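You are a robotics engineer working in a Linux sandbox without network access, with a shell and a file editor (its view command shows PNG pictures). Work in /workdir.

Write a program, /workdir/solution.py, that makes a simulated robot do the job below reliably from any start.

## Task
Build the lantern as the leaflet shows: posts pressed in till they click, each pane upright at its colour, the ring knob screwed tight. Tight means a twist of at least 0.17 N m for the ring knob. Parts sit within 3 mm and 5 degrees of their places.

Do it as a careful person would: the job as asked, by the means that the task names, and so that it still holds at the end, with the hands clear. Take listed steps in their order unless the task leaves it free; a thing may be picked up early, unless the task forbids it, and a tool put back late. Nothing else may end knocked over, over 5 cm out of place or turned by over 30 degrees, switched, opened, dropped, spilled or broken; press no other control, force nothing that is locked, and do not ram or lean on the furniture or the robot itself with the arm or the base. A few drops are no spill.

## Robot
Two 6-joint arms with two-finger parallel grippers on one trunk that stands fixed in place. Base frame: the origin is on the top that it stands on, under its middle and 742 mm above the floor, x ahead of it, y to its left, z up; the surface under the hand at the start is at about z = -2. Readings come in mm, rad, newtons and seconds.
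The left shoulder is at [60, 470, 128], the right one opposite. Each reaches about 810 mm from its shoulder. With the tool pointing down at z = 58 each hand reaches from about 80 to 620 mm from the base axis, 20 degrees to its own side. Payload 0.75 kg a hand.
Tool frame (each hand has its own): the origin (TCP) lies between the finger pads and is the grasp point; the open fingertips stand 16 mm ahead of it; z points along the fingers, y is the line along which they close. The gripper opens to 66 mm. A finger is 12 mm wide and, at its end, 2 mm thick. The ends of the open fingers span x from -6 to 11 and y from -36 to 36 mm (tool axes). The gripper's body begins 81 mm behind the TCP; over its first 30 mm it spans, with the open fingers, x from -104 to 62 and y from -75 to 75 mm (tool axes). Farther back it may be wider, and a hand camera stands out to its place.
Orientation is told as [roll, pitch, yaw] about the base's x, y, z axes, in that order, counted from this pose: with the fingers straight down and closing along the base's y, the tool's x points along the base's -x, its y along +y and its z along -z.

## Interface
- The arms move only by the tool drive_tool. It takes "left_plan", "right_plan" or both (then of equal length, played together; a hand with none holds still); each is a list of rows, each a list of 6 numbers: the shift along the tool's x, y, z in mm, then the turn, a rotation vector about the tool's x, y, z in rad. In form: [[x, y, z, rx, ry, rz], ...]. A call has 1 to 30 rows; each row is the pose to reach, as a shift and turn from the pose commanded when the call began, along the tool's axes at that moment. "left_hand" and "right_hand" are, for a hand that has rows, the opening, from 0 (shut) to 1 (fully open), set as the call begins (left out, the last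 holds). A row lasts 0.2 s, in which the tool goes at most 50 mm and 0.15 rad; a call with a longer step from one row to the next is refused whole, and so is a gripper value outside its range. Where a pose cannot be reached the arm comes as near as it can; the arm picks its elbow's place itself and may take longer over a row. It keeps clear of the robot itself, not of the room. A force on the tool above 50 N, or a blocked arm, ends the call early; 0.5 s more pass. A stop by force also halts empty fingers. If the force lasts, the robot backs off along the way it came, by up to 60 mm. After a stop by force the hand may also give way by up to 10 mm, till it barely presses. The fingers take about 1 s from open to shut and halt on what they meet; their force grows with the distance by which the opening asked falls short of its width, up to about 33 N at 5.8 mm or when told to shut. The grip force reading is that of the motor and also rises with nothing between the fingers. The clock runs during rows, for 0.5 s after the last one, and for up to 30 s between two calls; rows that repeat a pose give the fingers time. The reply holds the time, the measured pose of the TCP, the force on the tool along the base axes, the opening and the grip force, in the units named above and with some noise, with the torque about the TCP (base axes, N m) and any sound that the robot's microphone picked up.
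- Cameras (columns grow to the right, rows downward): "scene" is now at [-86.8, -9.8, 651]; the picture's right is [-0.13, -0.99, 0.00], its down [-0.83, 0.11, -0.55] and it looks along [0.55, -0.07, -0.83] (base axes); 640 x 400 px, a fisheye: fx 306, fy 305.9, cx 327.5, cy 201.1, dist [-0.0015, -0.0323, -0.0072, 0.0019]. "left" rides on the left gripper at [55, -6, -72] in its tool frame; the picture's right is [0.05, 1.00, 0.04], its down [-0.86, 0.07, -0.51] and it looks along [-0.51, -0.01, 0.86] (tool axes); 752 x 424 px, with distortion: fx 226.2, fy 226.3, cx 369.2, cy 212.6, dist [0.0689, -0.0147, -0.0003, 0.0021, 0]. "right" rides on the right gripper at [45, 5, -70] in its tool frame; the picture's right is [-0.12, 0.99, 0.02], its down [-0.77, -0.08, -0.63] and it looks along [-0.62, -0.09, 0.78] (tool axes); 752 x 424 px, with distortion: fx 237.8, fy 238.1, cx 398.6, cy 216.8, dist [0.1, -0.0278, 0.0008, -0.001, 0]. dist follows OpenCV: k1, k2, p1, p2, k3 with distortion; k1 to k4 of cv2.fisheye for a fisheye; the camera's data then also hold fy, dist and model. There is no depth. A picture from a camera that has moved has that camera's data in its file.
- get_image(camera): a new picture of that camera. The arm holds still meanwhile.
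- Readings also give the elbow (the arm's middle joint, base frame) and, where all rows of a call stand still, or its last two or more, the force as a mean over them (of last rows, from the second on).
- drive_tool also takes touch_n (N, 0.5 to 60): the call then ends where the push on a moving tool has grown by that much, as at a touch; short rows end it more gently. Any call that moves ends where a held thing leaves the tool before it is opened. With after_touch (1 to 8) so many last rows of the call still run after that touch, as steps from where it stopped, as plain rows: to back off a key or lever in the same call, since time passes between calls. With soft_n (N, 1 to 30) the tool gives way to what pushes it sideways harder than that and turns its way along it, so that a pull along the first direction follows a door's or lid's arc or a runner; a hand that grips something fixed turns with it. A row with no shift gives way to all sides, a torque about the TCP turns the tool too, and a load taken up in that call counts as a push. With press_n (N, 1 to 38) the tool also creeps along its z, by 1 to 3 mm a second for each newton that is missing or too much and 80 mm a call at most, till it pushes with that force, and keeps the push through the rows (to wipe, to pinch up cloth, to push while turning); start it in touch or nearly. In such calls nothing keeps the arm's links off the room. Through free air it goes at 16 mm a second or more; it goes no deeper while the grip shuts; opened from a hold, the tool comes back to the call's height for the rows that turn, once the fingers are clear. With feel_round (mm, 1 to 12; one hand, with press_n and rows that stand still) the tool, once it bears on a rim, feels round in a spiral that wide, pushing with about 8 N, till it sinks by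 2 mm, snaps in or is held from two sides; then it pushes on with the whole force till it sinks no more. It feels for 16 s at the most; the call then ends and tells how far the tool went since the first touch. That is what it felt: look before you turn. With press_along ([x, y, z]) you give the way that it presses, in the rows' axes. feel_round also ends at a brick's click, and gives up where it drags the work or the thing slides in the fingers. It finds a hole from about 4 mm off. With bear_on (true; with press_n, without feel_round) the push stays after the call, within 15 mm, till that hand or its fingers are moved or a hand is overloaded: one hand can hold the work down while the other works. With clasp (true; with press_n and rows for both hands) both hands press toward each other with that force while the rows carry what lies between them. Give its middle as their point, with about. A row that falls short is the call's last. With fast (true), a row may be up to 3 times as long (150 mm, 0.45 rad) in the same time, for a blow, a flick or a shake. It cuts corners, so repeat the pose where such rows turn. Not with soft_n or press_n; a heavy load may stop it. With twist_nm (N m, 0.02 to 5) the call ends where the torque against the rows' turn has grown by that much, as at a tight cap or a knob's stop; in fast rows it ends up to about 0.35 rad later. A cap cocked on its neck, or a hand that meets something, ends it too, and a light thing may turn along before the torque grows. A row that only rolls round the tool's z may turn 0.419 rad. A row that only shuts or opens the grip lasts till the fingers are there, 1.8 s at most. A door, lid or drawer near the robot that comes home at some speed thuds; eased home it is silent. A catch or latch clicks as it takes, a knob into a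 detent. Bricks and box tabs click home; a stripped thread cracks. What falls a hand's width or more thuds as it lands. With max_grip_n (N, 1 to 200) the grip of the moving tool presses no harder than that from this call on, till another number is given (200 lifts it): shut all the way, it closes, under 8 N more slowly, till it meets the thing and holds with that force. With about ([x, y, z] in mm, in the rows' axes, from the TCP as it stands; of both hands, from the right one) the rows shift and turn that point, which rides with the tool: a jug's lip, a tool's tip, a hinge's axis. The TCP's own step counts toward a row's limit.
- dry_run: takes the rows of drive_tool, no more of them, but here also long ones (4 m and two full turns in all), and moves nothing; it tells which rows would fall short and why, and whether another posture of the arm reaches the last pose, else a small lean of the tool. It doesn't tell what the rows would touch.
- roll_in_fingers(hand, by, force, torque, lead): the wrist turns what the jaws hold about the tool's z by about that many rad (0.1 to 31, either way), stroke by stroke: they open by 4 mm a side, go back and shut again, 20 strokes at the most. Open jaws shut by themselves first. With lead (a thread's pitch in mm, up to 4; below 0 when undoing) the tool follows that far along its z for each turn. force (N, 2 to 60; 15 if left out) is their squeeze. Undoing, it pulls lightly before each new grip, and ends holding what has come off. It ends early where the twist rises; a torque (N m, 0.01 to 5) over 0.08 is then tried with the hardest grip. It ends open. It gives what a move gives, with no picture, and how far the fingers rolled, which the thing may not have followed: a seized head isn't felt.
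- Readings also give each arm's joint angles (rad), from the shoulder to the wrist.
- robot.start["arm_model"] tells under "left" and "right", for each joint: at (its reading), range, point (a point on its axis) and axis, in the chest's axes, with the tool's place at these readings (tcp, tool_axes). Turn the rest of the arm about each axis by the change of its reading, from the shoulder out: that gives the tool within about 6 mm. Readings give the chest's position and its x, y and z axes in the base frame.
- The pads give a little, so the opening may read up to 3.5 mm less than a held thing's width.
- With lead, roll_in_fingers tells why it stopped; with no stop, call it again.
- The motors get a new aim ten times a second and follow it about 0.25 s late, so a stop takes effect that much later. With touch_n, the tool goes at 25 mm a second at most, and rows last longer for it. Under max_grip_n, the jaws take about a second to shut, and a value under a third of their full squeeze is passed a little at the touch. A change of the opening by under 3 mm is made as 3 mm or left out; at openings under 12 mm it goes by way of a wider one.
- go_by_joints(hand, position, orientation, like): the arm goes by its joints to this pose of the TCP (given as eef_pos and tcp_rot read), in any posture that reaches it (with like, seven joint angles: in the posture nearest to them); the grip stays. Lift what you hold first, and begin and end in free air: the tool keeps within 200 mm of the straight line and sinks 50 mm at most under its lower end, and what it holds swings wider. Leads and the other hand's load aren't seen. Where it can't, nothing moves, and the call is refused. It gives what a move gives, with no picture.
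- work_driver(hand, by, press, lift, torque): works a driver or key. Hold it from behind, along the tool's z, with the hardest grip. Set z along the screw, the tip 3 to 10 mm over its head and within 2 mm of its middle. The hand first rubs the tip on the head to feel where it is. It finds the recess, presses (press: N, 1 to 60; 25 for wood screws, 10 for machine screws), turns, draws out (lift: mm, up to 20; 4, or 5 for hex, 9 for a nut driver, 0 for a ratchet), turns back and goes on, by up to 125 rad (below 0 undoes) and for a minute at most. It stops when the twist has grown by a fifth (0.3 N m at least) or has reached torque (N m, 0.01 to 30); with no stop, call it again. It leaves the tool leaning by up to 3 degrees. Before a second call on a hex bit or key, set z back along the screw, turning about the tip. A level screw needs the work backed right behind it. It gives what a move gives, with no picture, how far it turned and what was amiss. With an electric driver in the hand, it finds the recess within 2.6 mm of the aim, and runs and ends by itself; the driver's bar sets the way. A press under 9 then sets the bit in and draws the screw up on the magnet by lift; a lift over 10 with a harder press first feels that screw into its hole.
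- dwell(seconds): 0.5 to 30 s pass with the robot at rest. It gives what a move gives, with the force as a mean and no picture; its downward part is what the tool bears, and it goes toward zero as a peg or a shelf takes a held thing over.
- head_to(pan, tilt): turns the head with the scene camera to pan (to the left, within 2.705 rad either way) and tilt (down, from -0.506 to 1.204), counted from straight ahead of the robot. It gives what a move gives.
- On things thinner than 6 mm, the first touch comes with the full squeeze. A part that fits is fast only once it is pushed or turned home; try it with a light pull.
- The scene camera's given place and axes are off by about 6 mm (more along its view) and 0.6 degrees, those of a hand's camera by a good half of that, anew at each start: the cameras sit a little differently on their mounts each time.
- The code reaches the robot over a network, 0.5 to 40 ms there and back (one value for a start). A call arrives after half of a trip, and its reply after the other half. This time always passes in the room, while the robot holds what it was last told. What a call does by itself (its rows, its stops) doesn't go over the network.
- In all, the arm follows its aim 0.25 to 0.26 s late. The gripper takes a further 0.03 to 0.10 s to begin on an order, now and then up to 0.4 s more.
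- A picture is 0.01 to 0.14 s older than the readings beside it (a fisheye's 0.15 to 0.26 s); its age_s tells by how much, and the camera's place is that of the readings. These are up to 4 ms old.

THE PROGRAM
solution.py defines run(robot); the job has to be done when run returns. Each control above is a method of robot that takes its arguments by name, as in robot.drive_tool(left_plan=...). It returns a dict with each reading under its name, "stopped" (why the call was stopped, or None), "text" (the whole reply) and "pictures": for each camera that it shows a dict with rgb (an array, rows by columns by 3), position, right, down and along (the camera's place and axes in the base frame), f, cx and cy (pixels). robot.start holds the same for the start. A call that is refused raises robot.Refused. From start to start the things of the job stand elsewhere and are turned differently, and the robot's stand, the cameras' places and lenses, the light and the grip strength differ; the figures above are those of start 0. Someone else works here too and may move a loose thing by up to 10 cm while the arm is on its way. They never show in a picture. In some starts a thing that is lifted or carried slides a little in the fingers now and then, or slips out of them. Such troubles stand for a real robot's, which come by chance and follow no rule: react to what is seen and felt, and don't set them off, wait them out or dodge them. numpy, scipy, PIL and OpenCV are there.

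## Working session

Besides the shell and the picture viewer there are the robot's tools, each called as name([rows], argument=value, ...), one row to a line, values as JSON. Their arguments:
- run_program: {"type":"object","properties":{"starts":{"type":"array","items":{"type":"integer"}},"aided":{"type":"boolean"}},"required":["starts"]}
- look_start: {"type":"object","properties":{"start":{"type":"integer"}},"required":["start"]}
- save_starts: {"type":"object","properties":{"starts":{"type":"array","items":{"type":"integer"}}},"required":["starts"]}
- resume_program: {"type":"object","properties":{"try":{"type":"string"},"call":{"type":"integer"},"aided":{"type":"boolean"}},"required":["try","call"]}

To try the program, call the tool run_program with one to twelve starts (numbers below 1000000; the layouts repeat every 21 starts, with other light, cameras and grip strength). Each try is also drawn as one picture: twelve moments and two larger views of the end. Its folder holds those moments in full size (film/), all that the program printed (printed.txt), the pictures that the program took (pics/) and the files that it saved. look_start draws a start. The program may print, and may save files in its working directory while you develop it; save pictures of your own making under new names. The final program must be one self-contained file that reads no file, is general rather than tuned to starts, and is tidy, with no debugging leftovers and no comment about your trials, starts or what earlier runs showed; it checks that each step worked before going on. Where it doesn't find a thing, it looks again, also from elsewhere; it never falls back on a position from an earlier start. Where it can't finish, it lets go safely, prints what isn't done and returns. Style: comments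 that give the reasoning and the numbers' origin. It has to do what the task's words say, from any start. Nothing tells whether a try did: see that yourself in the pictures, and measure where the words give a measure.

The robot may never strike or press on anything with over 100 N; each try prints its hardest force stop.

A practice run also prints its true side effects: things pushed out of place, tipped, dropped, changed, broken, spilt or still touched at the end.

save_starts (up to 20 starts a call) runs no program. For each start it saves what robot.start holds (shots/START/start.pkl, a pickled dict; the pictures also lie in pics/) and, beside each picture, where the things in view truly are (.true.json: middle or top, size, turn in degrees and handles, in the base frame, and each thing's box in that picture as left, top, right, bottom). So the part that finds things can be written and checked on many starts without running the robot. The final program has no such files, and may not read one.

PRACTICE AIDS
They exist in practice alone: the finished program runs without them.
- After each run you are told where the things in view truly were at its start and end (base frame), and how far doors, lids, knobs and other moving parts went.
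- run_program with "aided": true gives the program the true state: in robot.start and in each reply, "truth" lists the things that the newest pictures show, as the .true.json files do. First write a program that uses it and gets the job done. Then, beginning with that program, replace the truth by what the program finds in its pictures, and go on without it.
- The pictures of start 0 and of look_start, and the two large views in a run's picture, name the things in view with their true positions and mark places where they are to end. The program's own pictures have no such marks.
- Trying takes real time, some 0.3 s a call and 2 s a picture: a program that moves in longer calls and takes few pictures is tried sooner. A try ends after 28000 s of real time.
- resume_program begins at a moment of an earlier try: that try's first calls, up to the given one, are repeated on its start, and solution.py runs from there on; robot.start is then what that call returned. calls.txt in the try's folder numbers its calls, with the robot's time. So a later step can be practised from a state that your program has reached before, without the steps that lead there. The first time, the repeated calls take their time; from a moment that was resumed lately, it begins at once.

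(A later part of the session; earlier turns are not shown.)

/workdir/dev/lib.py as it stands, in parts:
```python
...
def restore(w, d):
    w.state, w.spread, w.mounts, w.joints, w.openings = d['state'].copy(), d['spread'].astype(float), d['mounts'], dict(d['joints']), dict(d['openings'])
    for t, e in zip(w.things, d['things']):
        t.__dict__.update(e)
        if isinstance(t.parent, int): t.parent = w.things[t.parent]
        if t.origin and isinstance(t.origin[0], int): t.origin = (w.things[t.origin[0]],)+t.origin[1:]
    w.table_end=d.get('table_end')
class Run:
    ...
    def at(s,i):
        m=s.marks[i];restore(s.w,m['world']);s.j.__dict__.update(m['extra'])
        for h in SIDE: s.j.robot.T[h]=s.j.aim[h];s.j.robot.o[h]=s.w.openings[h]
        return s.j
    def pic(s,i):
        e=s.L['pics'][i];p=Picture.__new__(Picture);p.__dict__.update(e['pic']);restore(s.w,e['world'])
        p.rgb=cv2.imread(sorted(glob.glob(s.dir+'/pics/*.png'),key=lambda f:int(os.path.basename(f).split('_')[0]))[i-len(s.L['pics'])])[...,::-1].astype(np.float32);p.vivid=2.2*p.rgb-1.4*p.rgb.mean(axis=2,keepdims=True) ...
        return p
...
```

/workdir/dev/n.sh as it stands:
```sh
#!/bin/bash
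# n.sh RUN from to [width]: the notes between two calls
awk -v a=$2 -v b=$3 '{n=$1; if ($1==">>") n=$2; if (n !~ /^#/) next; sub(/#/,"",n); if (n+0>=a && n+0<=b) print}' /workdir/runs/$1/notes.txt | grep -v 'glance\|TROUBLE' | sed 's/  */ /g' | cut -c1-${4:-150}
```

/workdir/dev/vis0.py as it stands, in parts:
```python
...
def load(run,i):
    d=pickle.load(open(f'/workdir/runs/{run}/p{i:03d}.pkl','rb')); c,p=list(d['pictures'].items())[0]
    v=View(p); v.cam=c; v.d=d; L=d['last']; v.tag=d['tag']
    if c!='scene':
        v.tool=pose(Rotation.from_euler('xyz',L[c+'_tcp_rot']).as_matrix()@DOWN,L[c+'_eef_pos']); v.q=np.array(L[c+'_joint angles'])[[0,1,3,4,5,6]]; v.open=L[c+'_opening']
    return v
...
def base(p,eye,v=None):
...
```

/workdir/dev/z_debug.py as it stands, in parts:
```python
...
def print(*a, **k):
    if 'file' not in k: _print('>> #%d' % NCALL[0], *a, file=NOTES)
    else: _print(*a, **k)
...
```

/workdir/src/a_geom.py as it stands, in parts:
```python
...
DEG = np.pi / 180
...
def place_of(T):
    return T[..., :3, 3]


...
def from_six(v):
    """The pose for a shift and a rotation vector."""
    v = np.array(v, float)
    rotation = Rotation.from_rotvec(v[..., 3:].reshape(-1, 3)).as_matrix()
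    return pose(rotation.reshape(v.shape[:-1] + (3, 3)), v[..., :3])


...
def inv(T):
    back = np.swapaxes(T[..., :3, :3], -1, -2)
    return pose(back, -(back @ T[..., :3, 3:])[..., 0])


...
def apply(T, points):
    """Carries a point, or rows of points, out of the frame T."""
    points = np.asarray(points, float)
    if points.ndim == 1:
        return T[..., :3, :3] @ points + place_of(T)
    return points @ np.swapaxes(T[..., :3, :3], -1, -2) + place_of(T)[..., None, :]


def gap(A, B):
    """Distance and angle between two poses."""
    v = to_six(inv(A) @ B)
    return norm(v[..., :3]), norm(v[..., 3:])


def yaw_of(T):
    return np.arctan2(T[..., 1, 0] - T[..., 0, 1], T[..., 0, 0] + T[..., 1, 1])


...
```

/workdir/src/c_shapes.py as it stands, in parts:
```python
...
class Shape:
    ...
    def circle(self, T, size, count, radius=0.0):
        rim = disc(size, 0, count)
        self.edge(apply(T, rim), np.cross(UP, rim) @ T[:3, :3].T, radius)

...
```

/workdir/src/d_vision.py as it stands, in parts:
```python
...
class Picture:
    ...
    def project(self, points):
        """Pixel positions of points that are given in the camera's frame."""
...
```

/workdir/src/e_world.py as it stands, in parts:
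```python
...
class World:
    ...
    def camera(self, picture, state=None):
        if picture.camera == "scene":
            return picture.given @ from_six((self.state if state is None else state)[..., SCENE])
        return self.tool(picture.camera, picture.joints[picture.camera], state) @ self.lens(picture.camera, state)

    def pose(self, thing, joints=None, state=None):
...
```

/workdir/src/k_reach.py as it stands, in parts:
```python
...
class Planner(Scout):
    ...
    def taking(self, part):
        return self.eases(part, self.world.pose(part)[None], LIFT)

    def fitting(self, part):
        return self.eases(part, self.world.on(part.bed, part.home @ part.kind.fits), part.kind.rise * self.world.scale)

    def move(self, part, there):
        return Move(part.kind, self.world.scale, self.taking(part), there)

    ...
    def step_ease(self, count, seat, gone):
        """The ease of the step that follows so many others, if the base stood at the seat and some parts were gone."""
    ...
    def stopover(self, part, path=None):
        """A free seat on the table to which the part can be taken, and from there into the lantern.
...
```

```bash
cd /workdir; F='settled\|MARK\|line up\|miss'; dev/n.sh 023_start52 455 592 | grep -v "$F" | cut -c1-125 | head -24; echo;  dev/n.sh 023_start61 315 350 | grep -v "$F" | cut -c1-125 | head -14; echo; dev/n.sh 023_start61 505 545 | grep -v "$F" | cut -c1-145 | head -14; echo; dev/n.sh 023_start53 545 625 | grep -v "$F" | cut -c1-145 | head -24
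```

```text
 #473 dipped 4 [ -0.24 0.15 157.21 -0.23 -1.11 157.04] 160.0 [2.6 8.1 7.2]
 #476 down [-2.08 -1.63 0.11 -2.08 -1.71 0.55] [-1.09 0.06 12.6 ]
 #478 seen [-3.13 -0.93 -1.04 -3.12 -0.8 0.56] in hand [ 0.03 0.07 0.44 0.48 -0.62 0.09]
>> #478 trying again: the red pane does not go all the way down
 #506 dipped 4 [ -0.42 -0.96 161.17 -0.42 -1.31 160. ] 160.0 [ 1.8 8.6 10.8]
 #509 dipped 7 [ -0.03 -0.24 160.96 -0.02 -0.71 159.26] 160.0 [ 2.2 6.1 13.9]
 #512 dipped 10 [ -0.78 -1.31 161.21 -0.51 -0.76 153.4 ] 160.0 [ 3.1 -5. 11.5]
 #536 dipped 4 [ -6.59 -12.02 160.61 -6.1 -22.6 161.77] 160.0 [2. 9.5 9.3]
 #570 dipped 4 [ 0.74 1.45 155.97 0.74 0.35 156.4 ] 160.0 [ 0.8 10.3 6.7]
 #573 down [-1.19 1.08 -1.15 -1.19 0.21 -0.79] [ 1.25 -0.54 3.99]
 #575 seen [ -9.98 -6.48 -1.25 -9.6 -15.89 -1.16] in hand [ 0.71 0.08 3.42 -0.03 -6.1 -0.18]
>> #575 trying again: the red pane does not go all the way down
>> #578 trying again: no free way for the right arm
>> #580 trying again: no free way for the right arm
>> #582 trying again: no free way for the right arm
>> #584 trying again: no free way for the right arm
>> #586 trying again: no free way for the right arm
>> #586 giving up: no free way for the right arm
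>> #588 while letting go: no free way for the right arm
>> #590 while letting go: no free way for the right arm
>> #592 while letting go: no free way for the right arm
>> #592 NOT DONE: fitting the red pane, fitting the yellow pane, fitting the top frame, fitting the roof, fitting the ring kn

 #319 dipped 4 [ 0.28 -0.71 137.84 0.28 -0.14 137.5 ] 140.8 [1.3 0.2 3.3]
 #322 down [ 0.77 -0.04 1.72 0.77 -0.15 1.13] [1.22 0.94 6.96]
 #324 seen [ 1.93 -0.4 3.13 1.94 -0.58 1.53] in hand [-0.65 0.13 -3.67 0.89 -0.47 -0.07]
>> #324 trying again: the blue pane does not go all the way down
 #327 down [ 1.84 -0.75 3.29 1.85 -0.61 2.02] [-2.27 -5.77 5.47]
 #328 seen [ 1.68 -0.81 3.05 1.69 -1.07 1.65] in hand [-0.44 0.21 -3.81 0.88 -0.42 -0.14]
>> #328 trying again: the blue pane does not go all the way down
 #330 down [ 1.17 -1.51 3.07 1.18 -1.61 2.25] [-4.1 -8.98 2.92]
 #331 seen [ 0.79 -1.07 3.35 0.79 -1.52 2.89] in hand [-0.39 0.25 -4.34 0.84 -0.21 -0.23]
>> #331 trying again: the blue pane does not go all the way down
 #337 pick blue pane left 9.2
 #345 gripped blue pane 2.8 3.7518228647363387 33.5 [ 4.95 -12.52 1.52]
 #346 down [-1.29 0.27 0.18 -1.29 0.14 0.7 ] [ 5.02 -13.05 4.59]
 #347 seen [-1.48 0.23 -0. -1.48 0.15 0.86] in hand [0. 0. 0. 0. 0. 0.]

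 #514 dipped 4 [ 0.51 0.19 3.99 0.52 0.71 3.74 0. 0.71 3.51 -0. 0.19 3.76] 9.4 [ 8.9 -19.3 4.7]
 #515 down [0.68 0.81 2.42 0.69 1.02 1.16 0.48 1.02 1.5 0.48 0.81 2.76] [ 7.31 -18. 6.9 ]
 #517 seen [0.47 0.71 2.45 0.48 1.03 1.21 0.15 1.03 1.67 0.14 0.71 2.91] in hand [ 0.7 -0.13 -0.8 -0.03 0.05 0.34]
>> #517 trying again: the top frame does not go all the way down
 #520 down [-0.52 0.62 1.16 -0.51 0.94 0.77 -0.83 0.94 0.54 -0.83 0.62 0.93] [-6.07 15.51 -5.81]
 #521 seen [-0.52 0.61 1.15 -0.52 0.88 0.81 -0.79 0.88 0.48 -0.79 0.61 0.82] in hand [ 0.59 -0.18 -0.76 -0.13 0.01 0.3 ]
 #525 final True [-1.12 -1.16 -0.08 -0.15 0.18 -3.76]
>> #525 trying again: the top frame has not stayed in its place
 #527 pick top frame left 10.0
 #536 gripped top frame 22.8 23.061647060792627 33.1 [ 3.76 -13.64 3.19]
 #538 in hand [ 0.33 -0.05 0.44 -0.16 0.27 -0.24]

 #558 dipped 4 [ 0.72 -0.47 6.67 0.73 0.82 6.81 -0.55 0.83 7.1 -0.56 -0.46 6.96] 10.0 [ 3.6 -17.7 1.2]
 #559 down [-0.17 -0.24 2.19 -0.17 0.03 1.99 -0.44 0.03 1.97 -0.44 -0.24 2.17] [ 1.7 -7.56 2.43]
 #561 seen [-0.27 -0.25 2.68 -0.27 0.09 1.91 -0.61 0.09 1.44 -0.61 -0.25 2.2 ] in hand [-0.07 0.05 0.05 0.3 0.2 -0.39]
>> #561 trying again: the top frame does not go all the way down
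 #564 down [-1.33 0.05 3.86 -1.33 -0.2 4.43 -1.08 -0.2 3.85 -1.08 0.05 3.27] [-0.17 1.63 -0.35]
 #565 seen [-3.4 0.14 3.93 -3.39 -1.48 4.56 -1.78 -1.46 3.82 -1.79 0.15 3.2 ] in hand [-0.06 0.08 0.29 0.18 0.04 -0.34]
>> #565 trying again: the top frame does not go all the way down
 #567 down [-1.65 0.05 1.05 -1.65 -0.18 1.46 -1.42 -0.18 1.16 -1.42 0.05 0.75] [ 3.58 -13.7 0.99]
 #568 seen [-1.79 0.06 1.17 -1.78 -0.38 1.01 -1.34 -0.37 0.84 -1.35 0.07 1.01] in hand [-0.07 0.11 0.31 0.22 -0.32 -0.3 ]
>> #572 trying again: the base is not where it was
 #575 pick top frame right 10.0
 #584 gripped top frame 24.3 24.631829067172195 32.8 [2.61 4.7 2.69]
 #585 down [-1.19 -0.05 0.45 -1.19 -0.26 0.26 -0.98 -0.26 0.62 -0.98 -0.05 0.8 ] [3.51 5.33 8.36]
 #586 seen [-5.79 6.05 0.48 -5.24 -5.43 0.66 6.24 -4.88 0.99 5.69 6.6 0.81] in hand [-0.46 0.01 -0.28 -0.06 0.12 -0.43]
>> #586 trying again: the top frame does not go all the way down
 #615 dipped 4 [ 0.55 -0.62 7.07 0.56 0.19 6.22 -0.24 0.19 5.59 -0.25 -0.61 6.45] 10.0 [0.1 0.7 2.6]
 #616 down [-0.36 -0.51 0.84 -0.36 -0.64 0.85 -0.24 -0.64 1.13 -0.24 -0.51 1.12] [4.55 7.8 3.86]
 #618 seen [-0.26 -0.51 1.13 -0.26 -0.43 0.9 -0.34 -0.43 1.13 -0.34 -0.51 1.35] in hand [-0.43 0.07 -0.33 -0.11 -0.21 -0.24]
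 #623 final True [-0.18 -0.22 0.62 0.05 -0.08 -0.28]
```

```bash
cd /workdir; dev/n.sh 023_start52 512 575 | grep "line up\|miss" | cut -c1-80 | head -24; cd dev; python show.py 023_start52 511 514 535 536 574 575
```

```text
 #512 miss base pic 196 right m0.14 n36 s2
 #512 miss base pic 196 right m0.07 n40 s2
 #512 miss base pic 196 right m0.26 n101 s16
 #512 miss post 1 pic 195 left m0.19 n16 s3
 #512 miss post 3 pic 195 left m0.40 n30 s18
 #512 miss post 3 pic 196 right m0.11 n65 s1
 #512 miss post 4 pic 195 left m0.47 n34 s13
 #512 miss post 4 pic 196 right m0.10 n61 s8
 #515 miss base pic 198 right m0.11 n27 s4
 #515 miss base pic 198 right m0.22 n37 s7
 #515 miss base pic 198 right m0.29 n98 s18
 #515 miss post 1 pic 197 left m0.45 n31 s3
 #515 miss post 3 pic 197 left m0.42 n38 s3
 #515 miss post 3 pic 198 right m0.10 n70 s5
 #515 miss post 4 pic 198 right m0.13 n53 s23
 #515 line up [ 0.46 -6.09 4.46 0.5 -4.21 1.98]
 #520 miss base pic 200 right m0.10 n21 s8
 #520 miss base pic 200 right m0.24 n29 s3
 #520 miss base pic 200 right m0.43 n94 s16
 #520 miss post 3 pic 200 right m0.12 n65 s1
 #520 miss post 4 pic 199 left m0.44 n36 s7
 #520 miss post 4 pic 200 right m0.13 n39 s2
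 #520 line up [ -6.65 -9.54 -0.6 -6.27 -18.41 2.54]
 #526 miss base pic 202 right m0.19 n21 s0
```

View /workdir/v/a.png

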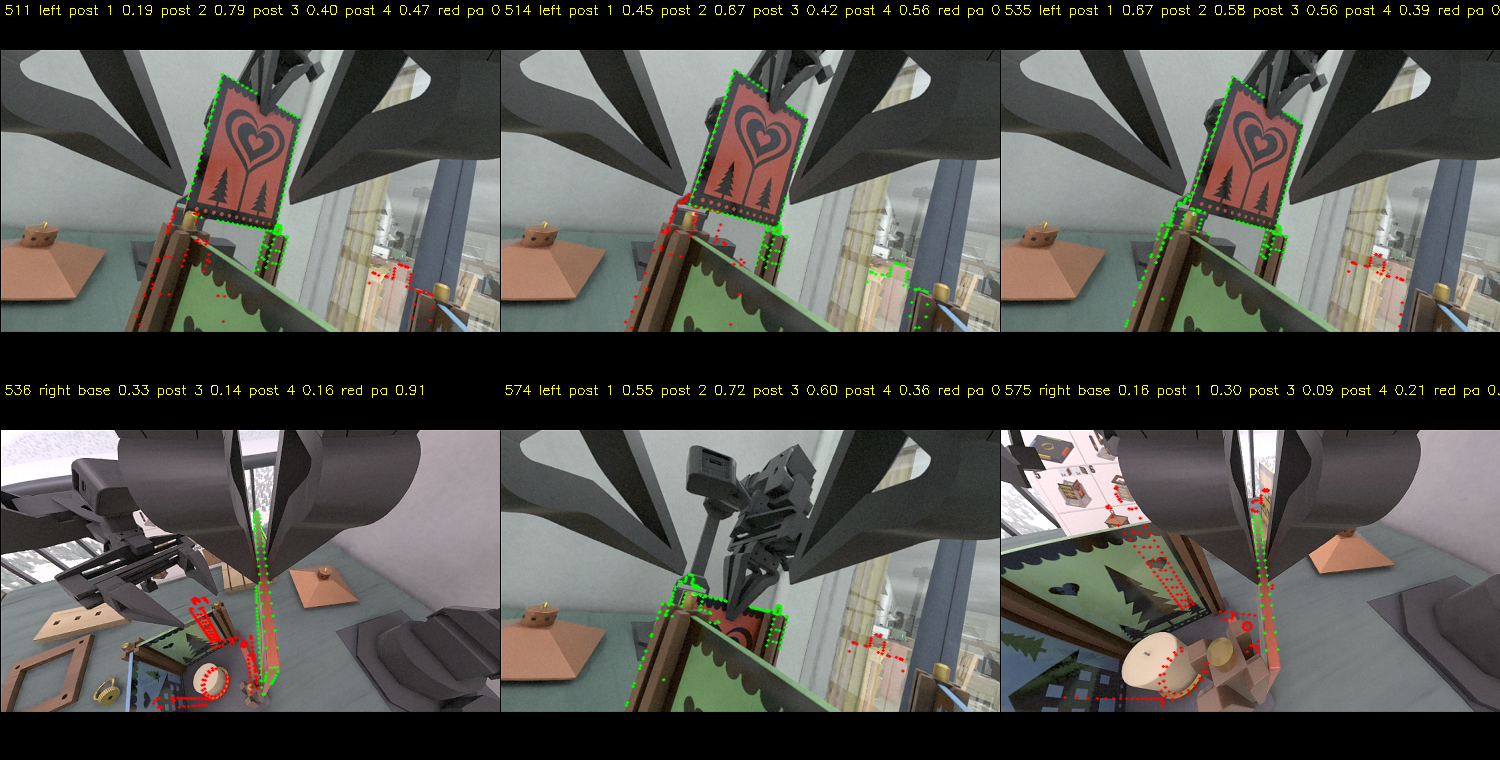

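```bash
cd /workdir/dev; cat > calls.py <<'E'
from lib import *
L=pickle.load(open(f'/workdir/runs/{sys.argv[1]}/log.pkl','rb'));o=int(sys.argv[4]) if len(sys.argv)>4 else 0
for i in range(int(sys.argv[2])-1,int(sys.argv[3])):
    c,k,r=L['calls'][i-o]
    if 'left_eef_pos' in r:
        h=k.get('hand') or ('left' if 'left_plan' in k else 'right')
        print(i+1,c[:2],h[0],len(k.get(h+'_plan',[])),'t%.0f'%r['time'],r[h+'_eef_pos'],np.round(np.array(r[h+'_tcp_rot'])/DEG,1),'F',np.round(r[h+'_contact_force']),r[h+'_opening'],r.get('heard',''),(r['stopped'] or '')[:40])
E
python calls.py 023_start52 476 514; python show.py 023_start52 505 508 511 506 509 512
```

```text
476 dr r 9 t948 [184.4, -148.8, 177.1] [  2.  -14.5  10.3] F [-0.  1. 13.] 3.1  
480 dr r 7 t951 [183.9, -149.7, 190.9] [  1.9 -14.5  10.2] F [ 0.  2. -7.] 3.1  
481 dr l 21 t956 [303.1, 463.1, 375.1] [ -1.8 -15.8   0.7] F [ 5. -1.  5.] 65.9  
482 dr r 15 t959 [184.5, -148.8, 359.9] [  1.5 -13.2  10.7] F [-2. -8. -9.] 3.1  
484 dr r 5 t961 [183.8, -152.4, 351.0] [ -0.2 -10.5  11. ] F [1. 0. 2.] 3.1  
485 dr l 29 t968 [218.4, -67.0, 237.9] [ -27.9  -63.1 -106.4] F [-7.  9. -0.] 65.9  
488 dr r 12 t972 [114.5, -155.9, 348.9] [  1.4  -5.8 -10.4] F [1. 6. 4.] 3.1  
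491 go r 0 t974 [131.3, -148.5, 345.5] [ -0.9  -3.9 -19.6] F [-2. -8. -9.] 3.1  
494 go r 0 t975 [139.1, -140.2, 343.4] [  1.1  -4.8 -15.5] F [1. 5. 6.] 3.1  
495 go r 0 t976 [139.0, -140.4, 342.7] [  1.1  -4.8 -15.4] F [2. 9. 5.] 3.1  
496 go r 0 t977 [139.0, -140.4, 342.7] [  1.1  -4.8 -15.4] F [2. 8. 5.] 3.1  
497 go r 0 t978 [139.0, -140.4, 342.7] [  1.1  -4.8 -15.4] F [2. 8. 5.] 3.1  
498 go r 0 t978 [139.0, -140.4, 342.7] [  1.1  -4.8 -15.4] F [1. 9. 5.] 3.1  
499 go r 0 t979 [138.7, -141.4, 341.6] [  0.8  -4.9 -15.4] F [ 1. 11.  7.] 3.1  
502 go r 0 t981 [138.6, -142.8, 342.7] [  1.9  -4.8 -15.4] F [ 2. 11.  7.] 3.1  
503 go r 0 t981 [139.3, -142.8, 342.1] [  1.5  -4.8 -15.6] F [-3. -8. -9.] 3.1  
504 go r 0 t982 [139.1, -143.6, 341.5] [  2.3  -4.8 -15.5] F [ 2.  9. 11.] 3.1  
507 go r 0 t984 [138.6, -146.4, 341.2] [  3.2  -4.8 -15.5] F [ 2.  6. 14.] 3.1  
510 go r 0 t985 [145.9, -146.3, 338.1] [  2.9  -5.2 -16.3] F [ 3. -5. 12.] 3.1  
513 dr r 5 t988 [135.5, -142.7, 346.1] [  2.4  -8.8 -16.2] F [ -1.  -8. -10.] 3.1  
```

View /workdir/v/a.png

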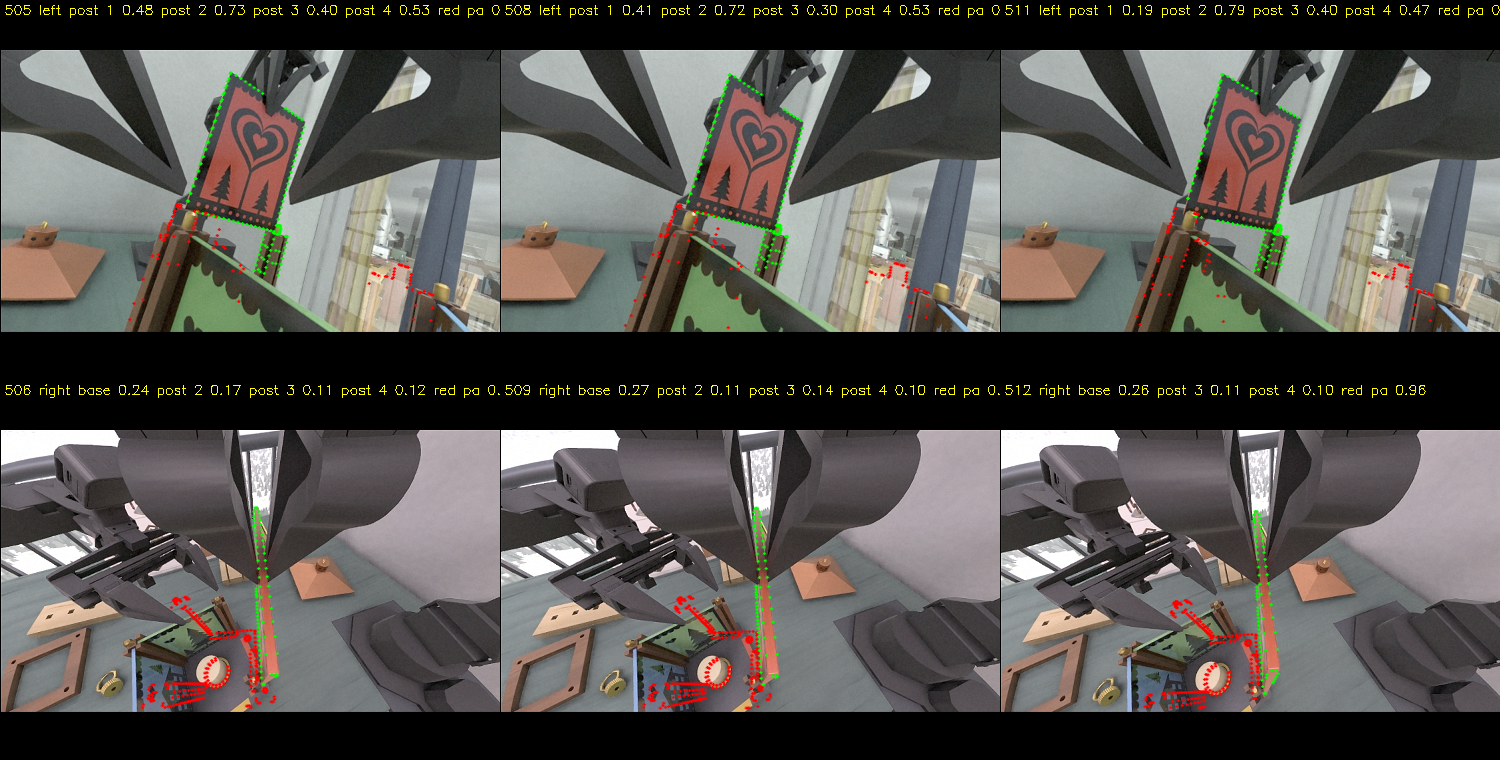

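```bash
cd /workdir/dev; cat > track.py <<'E'
from lib import *
r=Run(sys.argv[1]);w=r.w;last=None
for i,e in enumerate(r.L['pics']):
    if int(sys.argv[3])<=e['call']<=int(sys.argv[4]):
        restore(w,e['world']);t=[t for t in w.things if sys.argv[2] in t.name][0];T=w.pose(t)
        if last is None or gap(T,last)[0]>1.5 or gap(T,last)[1]>.02: print(e['call'],place_of(T).round(1),'%.1f'%(yaw_of(T)/DEG),end=' | ');last=T
print()
E
python track.py 023_start52 base 60 500; python show.py 023_start52 478 479 483 486 487 -477
```

```text
60 [375.4  20.9  -1.9] -79.5 | 108 [324.7  85.4  -2. ] -79.7 | 123 [174.4 -91.4  -1.9] -78.7 | 125 [178.6 -89.6  -1.8] -78.9 | 246 [178.  -87.9  -1.7] -78.7 | 486 [180.7 -97.5  -1.6] -78.8 | 489 [144.7 -90.3  -2.8] -99.9 | 492 [156.  -96.9   1.7] -109.2 | 500 [168.9 -79.9   0.3] -105.0 | 
```

View /workdir/v/a.png

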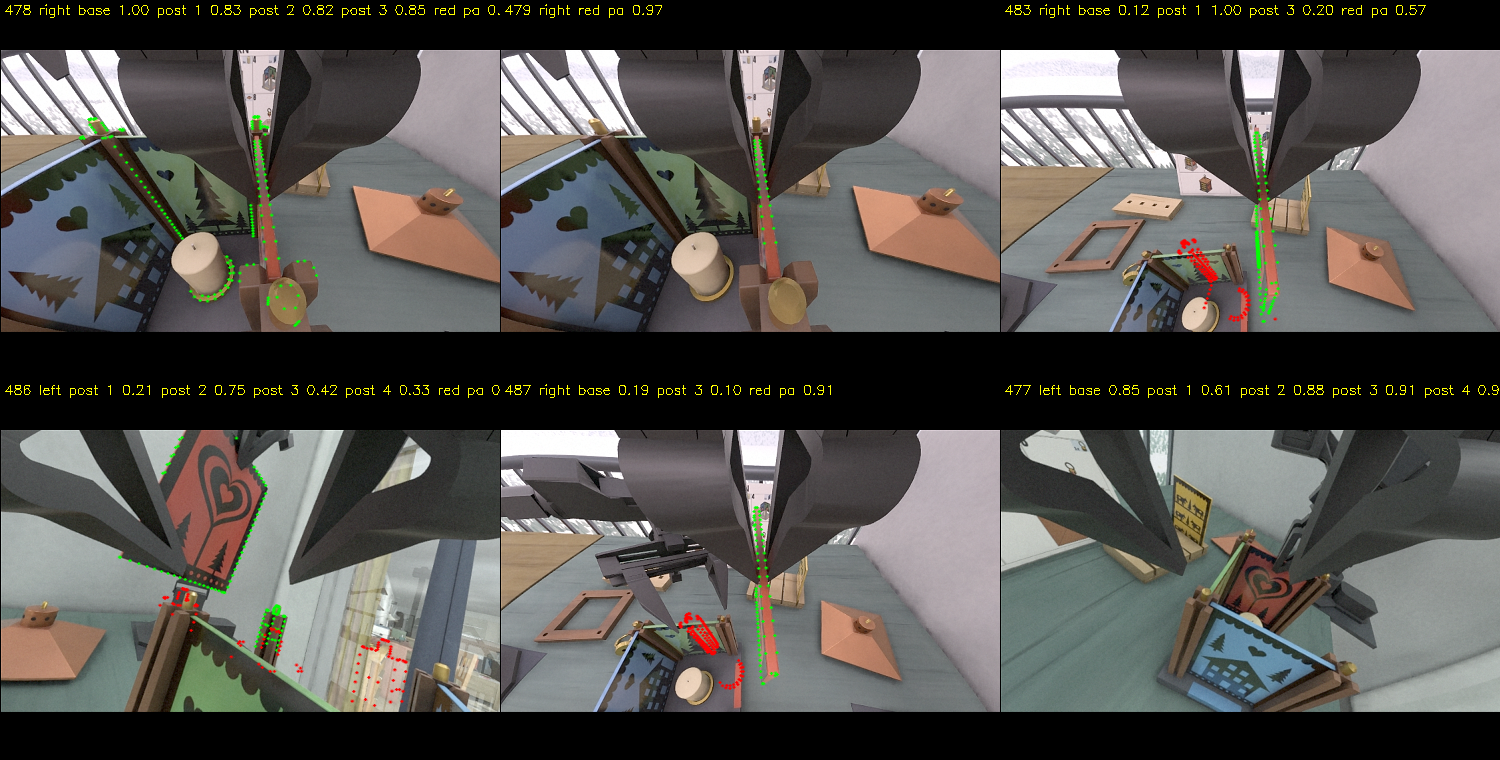

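```bash
cd /workdir/dev; python calls.py 023_start53 556 586; python track.py 023_start53 base 540 630; python calls.py 023_start61 515 525;python track.py 023_start61 base 500 570;  python show.py 023_start53 568 571 572 582 586
```

```text
556 go l 0 t927 [281.6, -29.1, 191.0] [ -4.4  28.7 165.8] F [  4. -18.   1.] 24.3  
559 dr l 8 t929 [281.6, -28.8, 186.1] [ -4.2  28.6 166.3] F [ 2. -7.  4.] 24.3  
563 dr r 27 t937 [305.8, -473.7, 379.1] [ -3.5 -17.8   0.8] F [-2.  1. -5.] 65.6  
564 dr l 5 t939 [281.8, -28.8, 187.9] [ -4.3  29.5 166.7] F [-1.  2. -1.] 24.3  
567 dr l 6 t941 [281.4, -29.3, 185.4] [ -4.5  29.4 165.9] F [  3. -12.  -0.] 24.3  
569 dr l 6 t943 [281.5, -29.5, 185.4] [ -4.4  29.4 165.9] F [ 2. -6.  1.] 24.3  
570 dr l 2 t944 [281.7, -29.0, 185.9] [ -4.6  29.3 165.7] F [-1.  6. -5.] 42.1  
571 dr l 15 t948 [280.7, -28.9, 245.9] [ -4.6  29.1 165.7] F [-3. 14. -7.] 42.1  
573 dr l 30 t955 [318.3, 449.5, 376.6] [  4.2 -12.6 -16. ] F [ 4. -1.  5.] 42.1  
574 dr l 4 t956 [298.4, 466.4, 377.1] [  1.  -13.3  -3.9] F [ 5. -1.  6.] 42.1  
576 dr r 26 t962 [255.4, -145.8, 228.9] [ -2.4  18.  137.1] F [-2. -6. -2.] 65.6  
578 dr r 10 t965 [262.3, -155.0, 247.0] [ -0.1   3.8 171.8] F [-0.  1. -3.] 42.7  
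580 dr r 11 t968 [262.6, -154.4, 191.8] [ -0.5   4.1 172. ] F [1. 3. 3.] 42.7  
582 go r 0 t969 [262.5, -154.1, 189.9] [ -0.3   4.  172. ] F [-0.  1.  2.] 42.7  
583 go r 0 t970 [262.6, -154.6, 189.4] [ -0.1   4.1 172.1] F [2. 4. 2.] 42.7  
584 dr r 2 t971 [262.6, -155.1, 188.5] [ -0.1   4.1 172.1] F [3. 6. 3.] 24.3  
585 dr r 5 t973 [262.6, -155.0, 188.5] [ -0.2   4.1 172.1] F [4. 6. 8.] 24.3  
546 [275.5 -97.2  -4.4] 171.2 | 566 [273.9 -97.8  -4.5] 170.5 | 581 [275.4 -97.5  -4.5] 170.0 | 587 [275.9 -96.9  -4.5] 165.1 | 604 [274.9 -97.2  -4.6] 170.7 | 
515 dr l 6 t881 [264.0, -16.0, 177.2] [  1.4  -1.6 -61.9] F [  8. -18.   6.] 22.8  
519 dr r 24 t888 [300.6, -471.0, 376.6] [  0.8 -15.   -0.1] F [ 2. -2. -3.] 66.0  
520 dr l 5 t889 [263.4, -15.3, 176.4] [  1.7  -1.1 -61.9] F [-6. 15. -5.] 22.8  
522 dr l 6 t891 [263.1, -15.0, 177.8] [  1.7  -1.  -61.8] F [-4. 10. -7.] 22.8  
523 dr l 2 t892 [263.3, -15.8, 177.7] [  1.6  -1.3 -61.8] F [  4. -12.   4.] 40.7  
524 dr l 13 t895 [262.1, -15.5, 230.9] [  1.3  -1.5 -61.6] F [-6. 14. -7.] 40.7  
506 [213.2 -38.7  -5.5] -150.7 | 527 [215.8 -38.7  -5.6] -146.9 | 534 [214.1 -38.4  -5.7] -146.3 | 552 [213.  -38.9  -5.6] -150.4 | 
```

View /workdir/v/a.png

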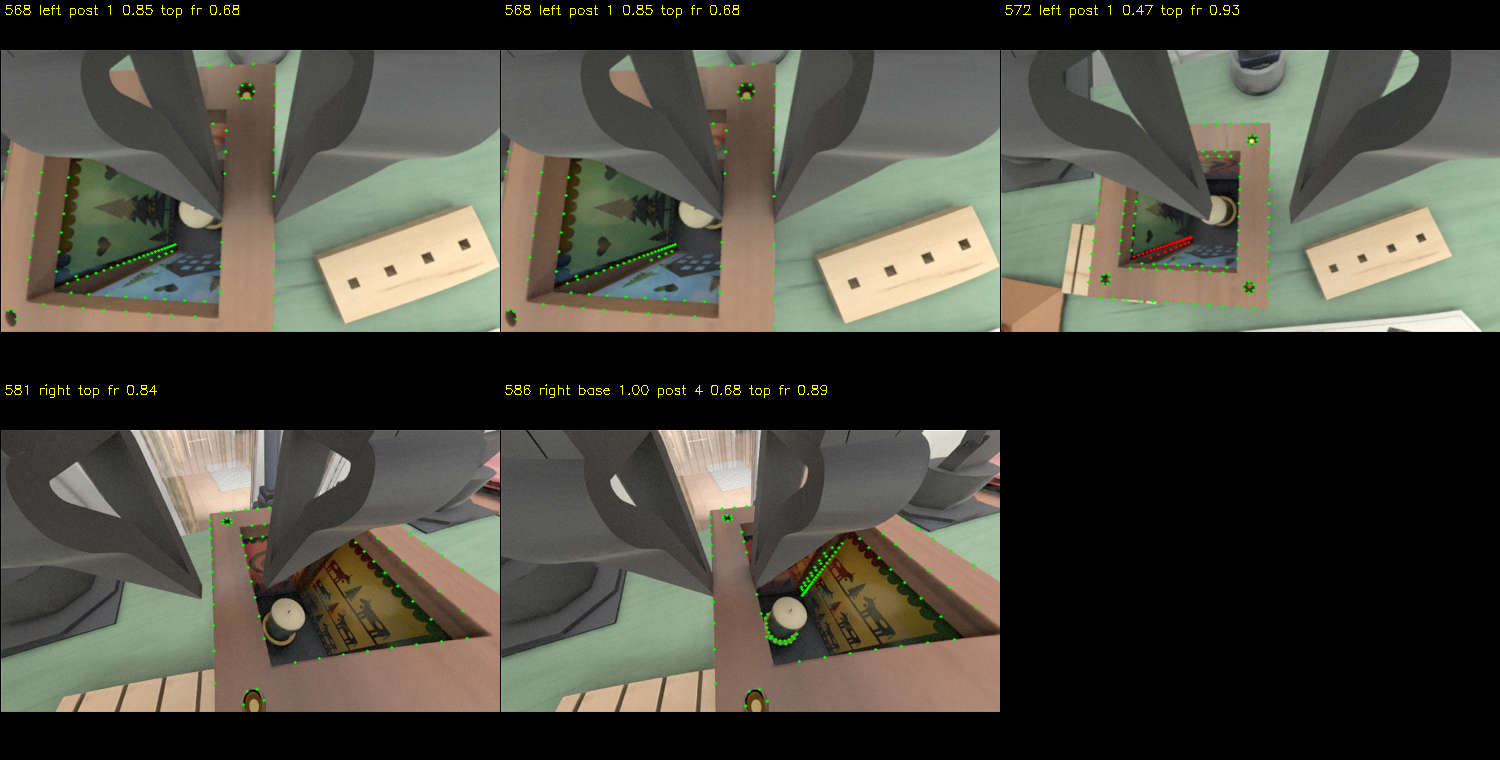

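```bash
cd /workdir/dev; grep -h " site " ../runs/023_start*/notes.txt | cut -c1-110; cat > t35.py <<'E'
from lib import *
r=Run('023_start62');w=r.w
for k in (1,-1):
    j=r.at(k);f=j.frame
    if k==1: print([round(j.step_ease(c,j.base.seat@from_six(w.state[j.base.states]),[]),1) for c in range(13)])
    print(r.marks[k]['name'],'take',j.taking(f).max(axis=(1,2,3)),'fit',j.fitting(f).max(axis=(1,2,3)),j.move(f,j.fitting(f)).score,j.stopover(f)[0])
r=Run('023_start51');w=r.w
j=r.at(1);print([round(j.step_ease(c,j.base.seat@from_six(w.state[j.base.states]),[]),1) for c in range(13)])
E
python t35.py | sed 's/np.float64//g'; python track.py 023_start51 base 60 500; ./n.sh 023_start59 100 175 | grep -v 'settled\|MARK\|line up\|miss' | cut -c1-110 | head -30; grep -h " push " ../runs/023*/notes.txt | grep snap | awk '{print $3}' | sort | uniq -c
```

```text
  #51 site 2.592569587999888 [286.39 -45.3   -1.74] [206.39 114.7    0.  ] ['ring knob']
  #52 site 5.280325375243237 [375.4   20.94  -2.  ] [175.4  -99.06   0.  ] ['candle', 'roof']
  #106 site 2.327460542771909 [324.7   85.44  -1.99] [164.7  -94.56   0.  ] []
  #125 site 0.7834950231346197 [178.61 -89.65  -1.77] None []
  #52 site 1.3447940206909592 [350.21 -75.93  -4.11] [270.21 -95.93   0.  ] []
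  #52 site 0.0 [ 130.94 -163.24   -6.21] None []
  #50 site 1.7994948334980427 [199.35 104.73  -6.15] [159.35 -55.27   0.  ] []
  #51 site 3.260704704420309 [370.7   -6.35  -8.45] [ 270.7  -106.35    0.  ] ['candle', 'ring knob']
  #58 site 1.3901796803011848 [288.29 -32.36  -1.17] [248.29 -92.36   0.  ] []
  #52 site 0.8333333333333333 [203.18 -45.54  -5.23] [203.18 -65.54   0.  ] []
  #53 site 0.0 [245.03 -53.87  -8.55] None []
  #52 site 1.3711838539690906 [285.98 -57.51  -2.55] [ 205.98 -117.51    0.  ] []
  #55 site 1.1807401700618652 [243.73  15.61  -7.08] [203.73 -44.39   0.  ] []
  #62 site 30.833333333333332 [205.77 -24.41  -4.47] [205.77 -44.41   0.  ] []
[(8.4), (9.2), (10.0), (10.0), (10.0), (9.2), (8.4), (9.9), (9.9), (-2.2), (10.0), (10.0), (6.6)]
room made take [ -2.17 -13.59] fit [10. 10.] -2.1739089866513273 0
done yellow pane take [ -2.19 -13.59] fit [9.98 9.98] -2.1973002678400313 0
[(7.6), (7.6), (9.2), (9.5), (9.2), (9.2), (9.2), (8.4), (9.2), (10.0), (10.0), (10.0), (4.8)]
64 [286.4 -45.3  -1.7] -91.6 | 94 [208.5 112.2  -1.5] -91.8 | 96 [211.  112.9  -1.5] -91.8 | 398 [218.6 109.1  -1.6] -89.8 | 439 [246.   77.2  -2. ] -82.9 | 447 [246.7  75.7  -1.5] -83.4 | 
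 #115 dipped 4 [ 0.42 0.49 11.56] 13.1 [-3.9 9.3 2. ]
 #116 down [-5.48 -1.55 12.68] [ 5.73 -12.1 6.57]
 #117 push 20 [[-4.54 -1.02 12.48]] [-0.34 0.65 18.51] 
 #118 push 32 [[-3.4 -1.03 12.3 ]] [ 0.64 -1.21 26.88] 
 #119 push 42 [[ 2.42 1.23 12.05]] [-3.76 7.42 31.58] 
 #120 push 50 [[ 6.55 2.46 11.34]] [ 0.6 -0.42 42.14] 
 #121 push 57 [[15.02 5.51 9.31]] [-3.88 8.24 42.02] 
>> #121 trying again: the post 1 has not clicked
 #137 dipped 4 [-0.11 -0.28 10.99] 13.1 [-5.1 11.7 -2.7]
 #138 down [-5.08 -2.21 13.41] [ 7.53 -15.5 8.38]
 #139 push 20 [[-4.15 -2.39 13.5 ]] [-3.25 6.72 14.25] 
 #140 push 32 [[-2.03 -2.47 13.17]] [ 3.94 -7.88 29.71] 
 #141 push 42 [[ 1.39 -2.47 13.03]] [-4.43 10.23 30.76] 
 #142 push 50 [[ 9.58 -2.03 12. ]] [-10.92 23.93 27.98] 
 #143 drive_tool stopped in row 5 (left hand): the force on the tool passed its limit at 50 N (the readings ar
 #143 push 57 [[13.2 -4.03 11.29]] [ 3.4 -7.9 2.8] 
>> #143 trying again: the post 1 has not clicked
>> #146 trying again: no free way for the left arm
 #160 pick post 1 left 8.4
 #169 gripped post 1 17.6 18.737099004788554 32.9 [ 2.26 -1.21 3.2 ]
 #171 in hand [ 0.78 0.03 -0.57 0.05 0.21 -0.18]
     25 20
     18 32
      2 42
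```

```bash
cd /workdir/dev; cat > t36.py <<'E'
from lib import *
r=Run('023_start62');w=r.w;j=r.at(1);f=j.frame
print('leaflet',place_of(w.leaflet.seat),yaw_of(w.leaflet.seat)/DEG,'frame in end',place_of(inv(w.table_end)@w.pose(f)))
te=w.table_end;w.table_end=None;print(j.taking(f).max(axis=(1,2,3)))
i=[i for i,e in enumerate(r.L['pics']) if e['pic']['camera']=='scene'][0];p=r.pic(i);r.at(1)
im=p.rgb[...,::-1].astype(np.uint8).copy()
for u in p.project(apply(inv(w.camera(p))@w.pose(w.leaflet),w.leaflet.shape.points)): cv2.circle(im,tuple(u.round().astype(int)),1,(0,0,255),-1)
cv2.imwrite('../v/a.png',im)
L=pickle.load(open(f'/workdir/runs/023_start59/log.pkl','rb'))
for i in range(108,117):
    c,k,o=L['calls'][i]
    if 'left_eef_pos' in o: print(i+1,c[:2],np.delete(o['left_joint angles'],2).round(3).tolist(),o['left_eef_pos'],np.delete(k['like'],2).round(3).tolist() if 'like' in k else '')
print(np.array(L['calls'][115][1]['left_plan'])*[1,1,1,57,57,57])
E
python t36.py; grep -h leaflet ../runs/023*/notes.txt | cut -c1-75; grep -n "def room_shape" -A14 ../src/c_shapes.py;  grep -n "def leaflet_shape" -A16 ../src/c_shapes.py
```

```text
leaflet [ 321.08 -138.82    0.  ] -119.63448042581815 frame in end [-1082.61  -136.      -4.42]
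[ -2.17 -13.59]
109 go [1.129, 0.681, 0.881, 0.182, 1.1, -0.442] [299.2, -110.6, 151.3] [1.132, 0.677, 0.863, 0.183, 1.106, -0.44]
110 go [1.129, 0.686, 0.881, 0.182, 1.103, -0.44] [298.7, -110.4, 148.3] [1.133, 0.677, 0.882, 0.183, 1.096, -0.441]
113 go [1.129, 0.691, 0.88, 0.182, 1.101, -0.436] [299.0, -111.5, 146.2] [1.129, 0.688, 0.862, 0.184, 1.096, -0.439]
116 dr [1.126, 0.663, 0.939, 0.201, 1.031, -0.452] [300.1, -112.1, 147.2] 
117 dr [1.126, 0.663, 0.939, 0.201, 1.035, -0.454] [299.8, -111.4, 147.0] 
[[ -6.45   0.52 -15.19  -0.52  -1.51   0.08]
 [ -5.85   1.21 -15.18  -0.59  -1.96   0.07]
 [ -4.32   1.36 -12.96  -0.56  -2.1    0.04]
 [ -2.95   1.5  -10.96  -0.53  -2.23   0.01]
 [ -1.81   1.61  -9.3   -0.51  -2.34  -0.01]
 [ -0.94   1.69  -8.05  -0.49  -2.42  -0.03]
 [ -0.41   1.75  -7.27  -0.48  -2.47  -0.04]
 [ -0.23   1.77  -7.01  -0.47  -2.49  -0.05]
 [ -0.23   1.77  -7.01  -0.47  -2.49  -0.05]
 [ -0.23   1.77  -7.01  -0.47  -2.49  -0.05]]
  #11 leaflet [ 503.3 -125.7    0. ] -98.56551844466419 [ 411.42 -735.66   
  #11 leaflet [547.15  31.26   0.  ] -85.05009729019262 [ 602.18 -604.14   
  #11 leaflet [ 682.55 -374.6     0.  ] -85.51241710789279 [ 704.15 -649.82
  #11 leaflet [485.18 133.27   0.  ] -83.44068212802945 [ 572.99 -630.43   
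  #10 leaflet [499.25 -17.79   0.  ] -89.1794335295675 [ 508.26 -647.05    
  #11 leaflet [501.   -12.43   0.  ] -82.72352597091805 [ 583.6 -659.3    0
  #11 leaflet [480.39 -41.82   0.  ] -85.07625002172989 [ 534.11 -665.41   
  #11 leaflet [ 529.03 -108.68    0.  ] -90.84458892153941 [ 519.62 -746.71
  #11 leaflet [ 531.69 -113.28    0.  ] -95.9306247922924 [ 468.1  -725.45 
  #11 leaflet [ 538.55 -106.27    0.  ] -97.6500363074738 [ 453.8  -737.25 
  #11 leaflet [440.42 -20.6    0.  ] -100.08415348979682 [ 325.88 -664.65  
  #11 leaflet [ 321.08 -138.82    0.  ] -119.63448042581815 [  12.77 -680.7
240:def room_shape():
241-    """The railing and the wall that adjoin the table, from where the line of the leaflet's foot meets the table's right edge."""
242-    shape = Shape()
243-    shape.solid(box(2000, 100, -50, 310) + [0, 325, 0])
244-    shape.solid(box(300, 1500, -50, 1500) + [305, 0, 0])
245-    return shape
246-
247-
248-def stand_shape():
249-    """The robot's foot and the two arms' plates and turrets, in the base frame."""
250-    shape = Shape()
251-    shape.solid(disc(56, -10), disc(56, 45))
252-    for shoulder in SHOULDER.values():
253-        shape.solid(box(150, 102, -10, 20) + [12, shoulder[1, 3], 0])
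254-        shape.solid(box(112, 55, 0, 80) + [3, shoulder[1, 3], 0])
229:def leaflet_shape(half=210.0, depth=193.0, height=266.0):
230-    """The board leans back along y. Its size varies apart from the kit's, so its solid is made larger."""
231-    shape = Shape()
232-    shape.loop(np.array([[half, 0, 0], [-half, 0, 0], [-half, depth, height], [half, depth, height]]), 20)
233-    shape.solid(oblong(half + 20, depth / 2 + 12, 0) + [0, depth / 2, 0], oblong(half + 20, 8, height + 18) + [0, depth + 8, 0])
234-    x, up = combinations(np.linspace(15 - half, half - 15, 6), np.linspace(0.08, 0.8, 4))
235-    shape.spot("paper", vector(x, up * depth, up * height))
236-    shape.spot("table", vector(np.linspace(-half, half, 8), -15, 0))
237-    return shape
238-
239-
240-def room_shape():
241-    """The railing and the wall that adjoin the table, from where the line of the leaflet's foot meets the table's right edge."""
242-    shape = Shape()
243-    shape.solid(box(2000, 100, -50, 310) + [0, 325, 0])
244-    shape.solid(box(300, 1500, -50, 1500) + [305, 0, 0])
245-    return shape
```

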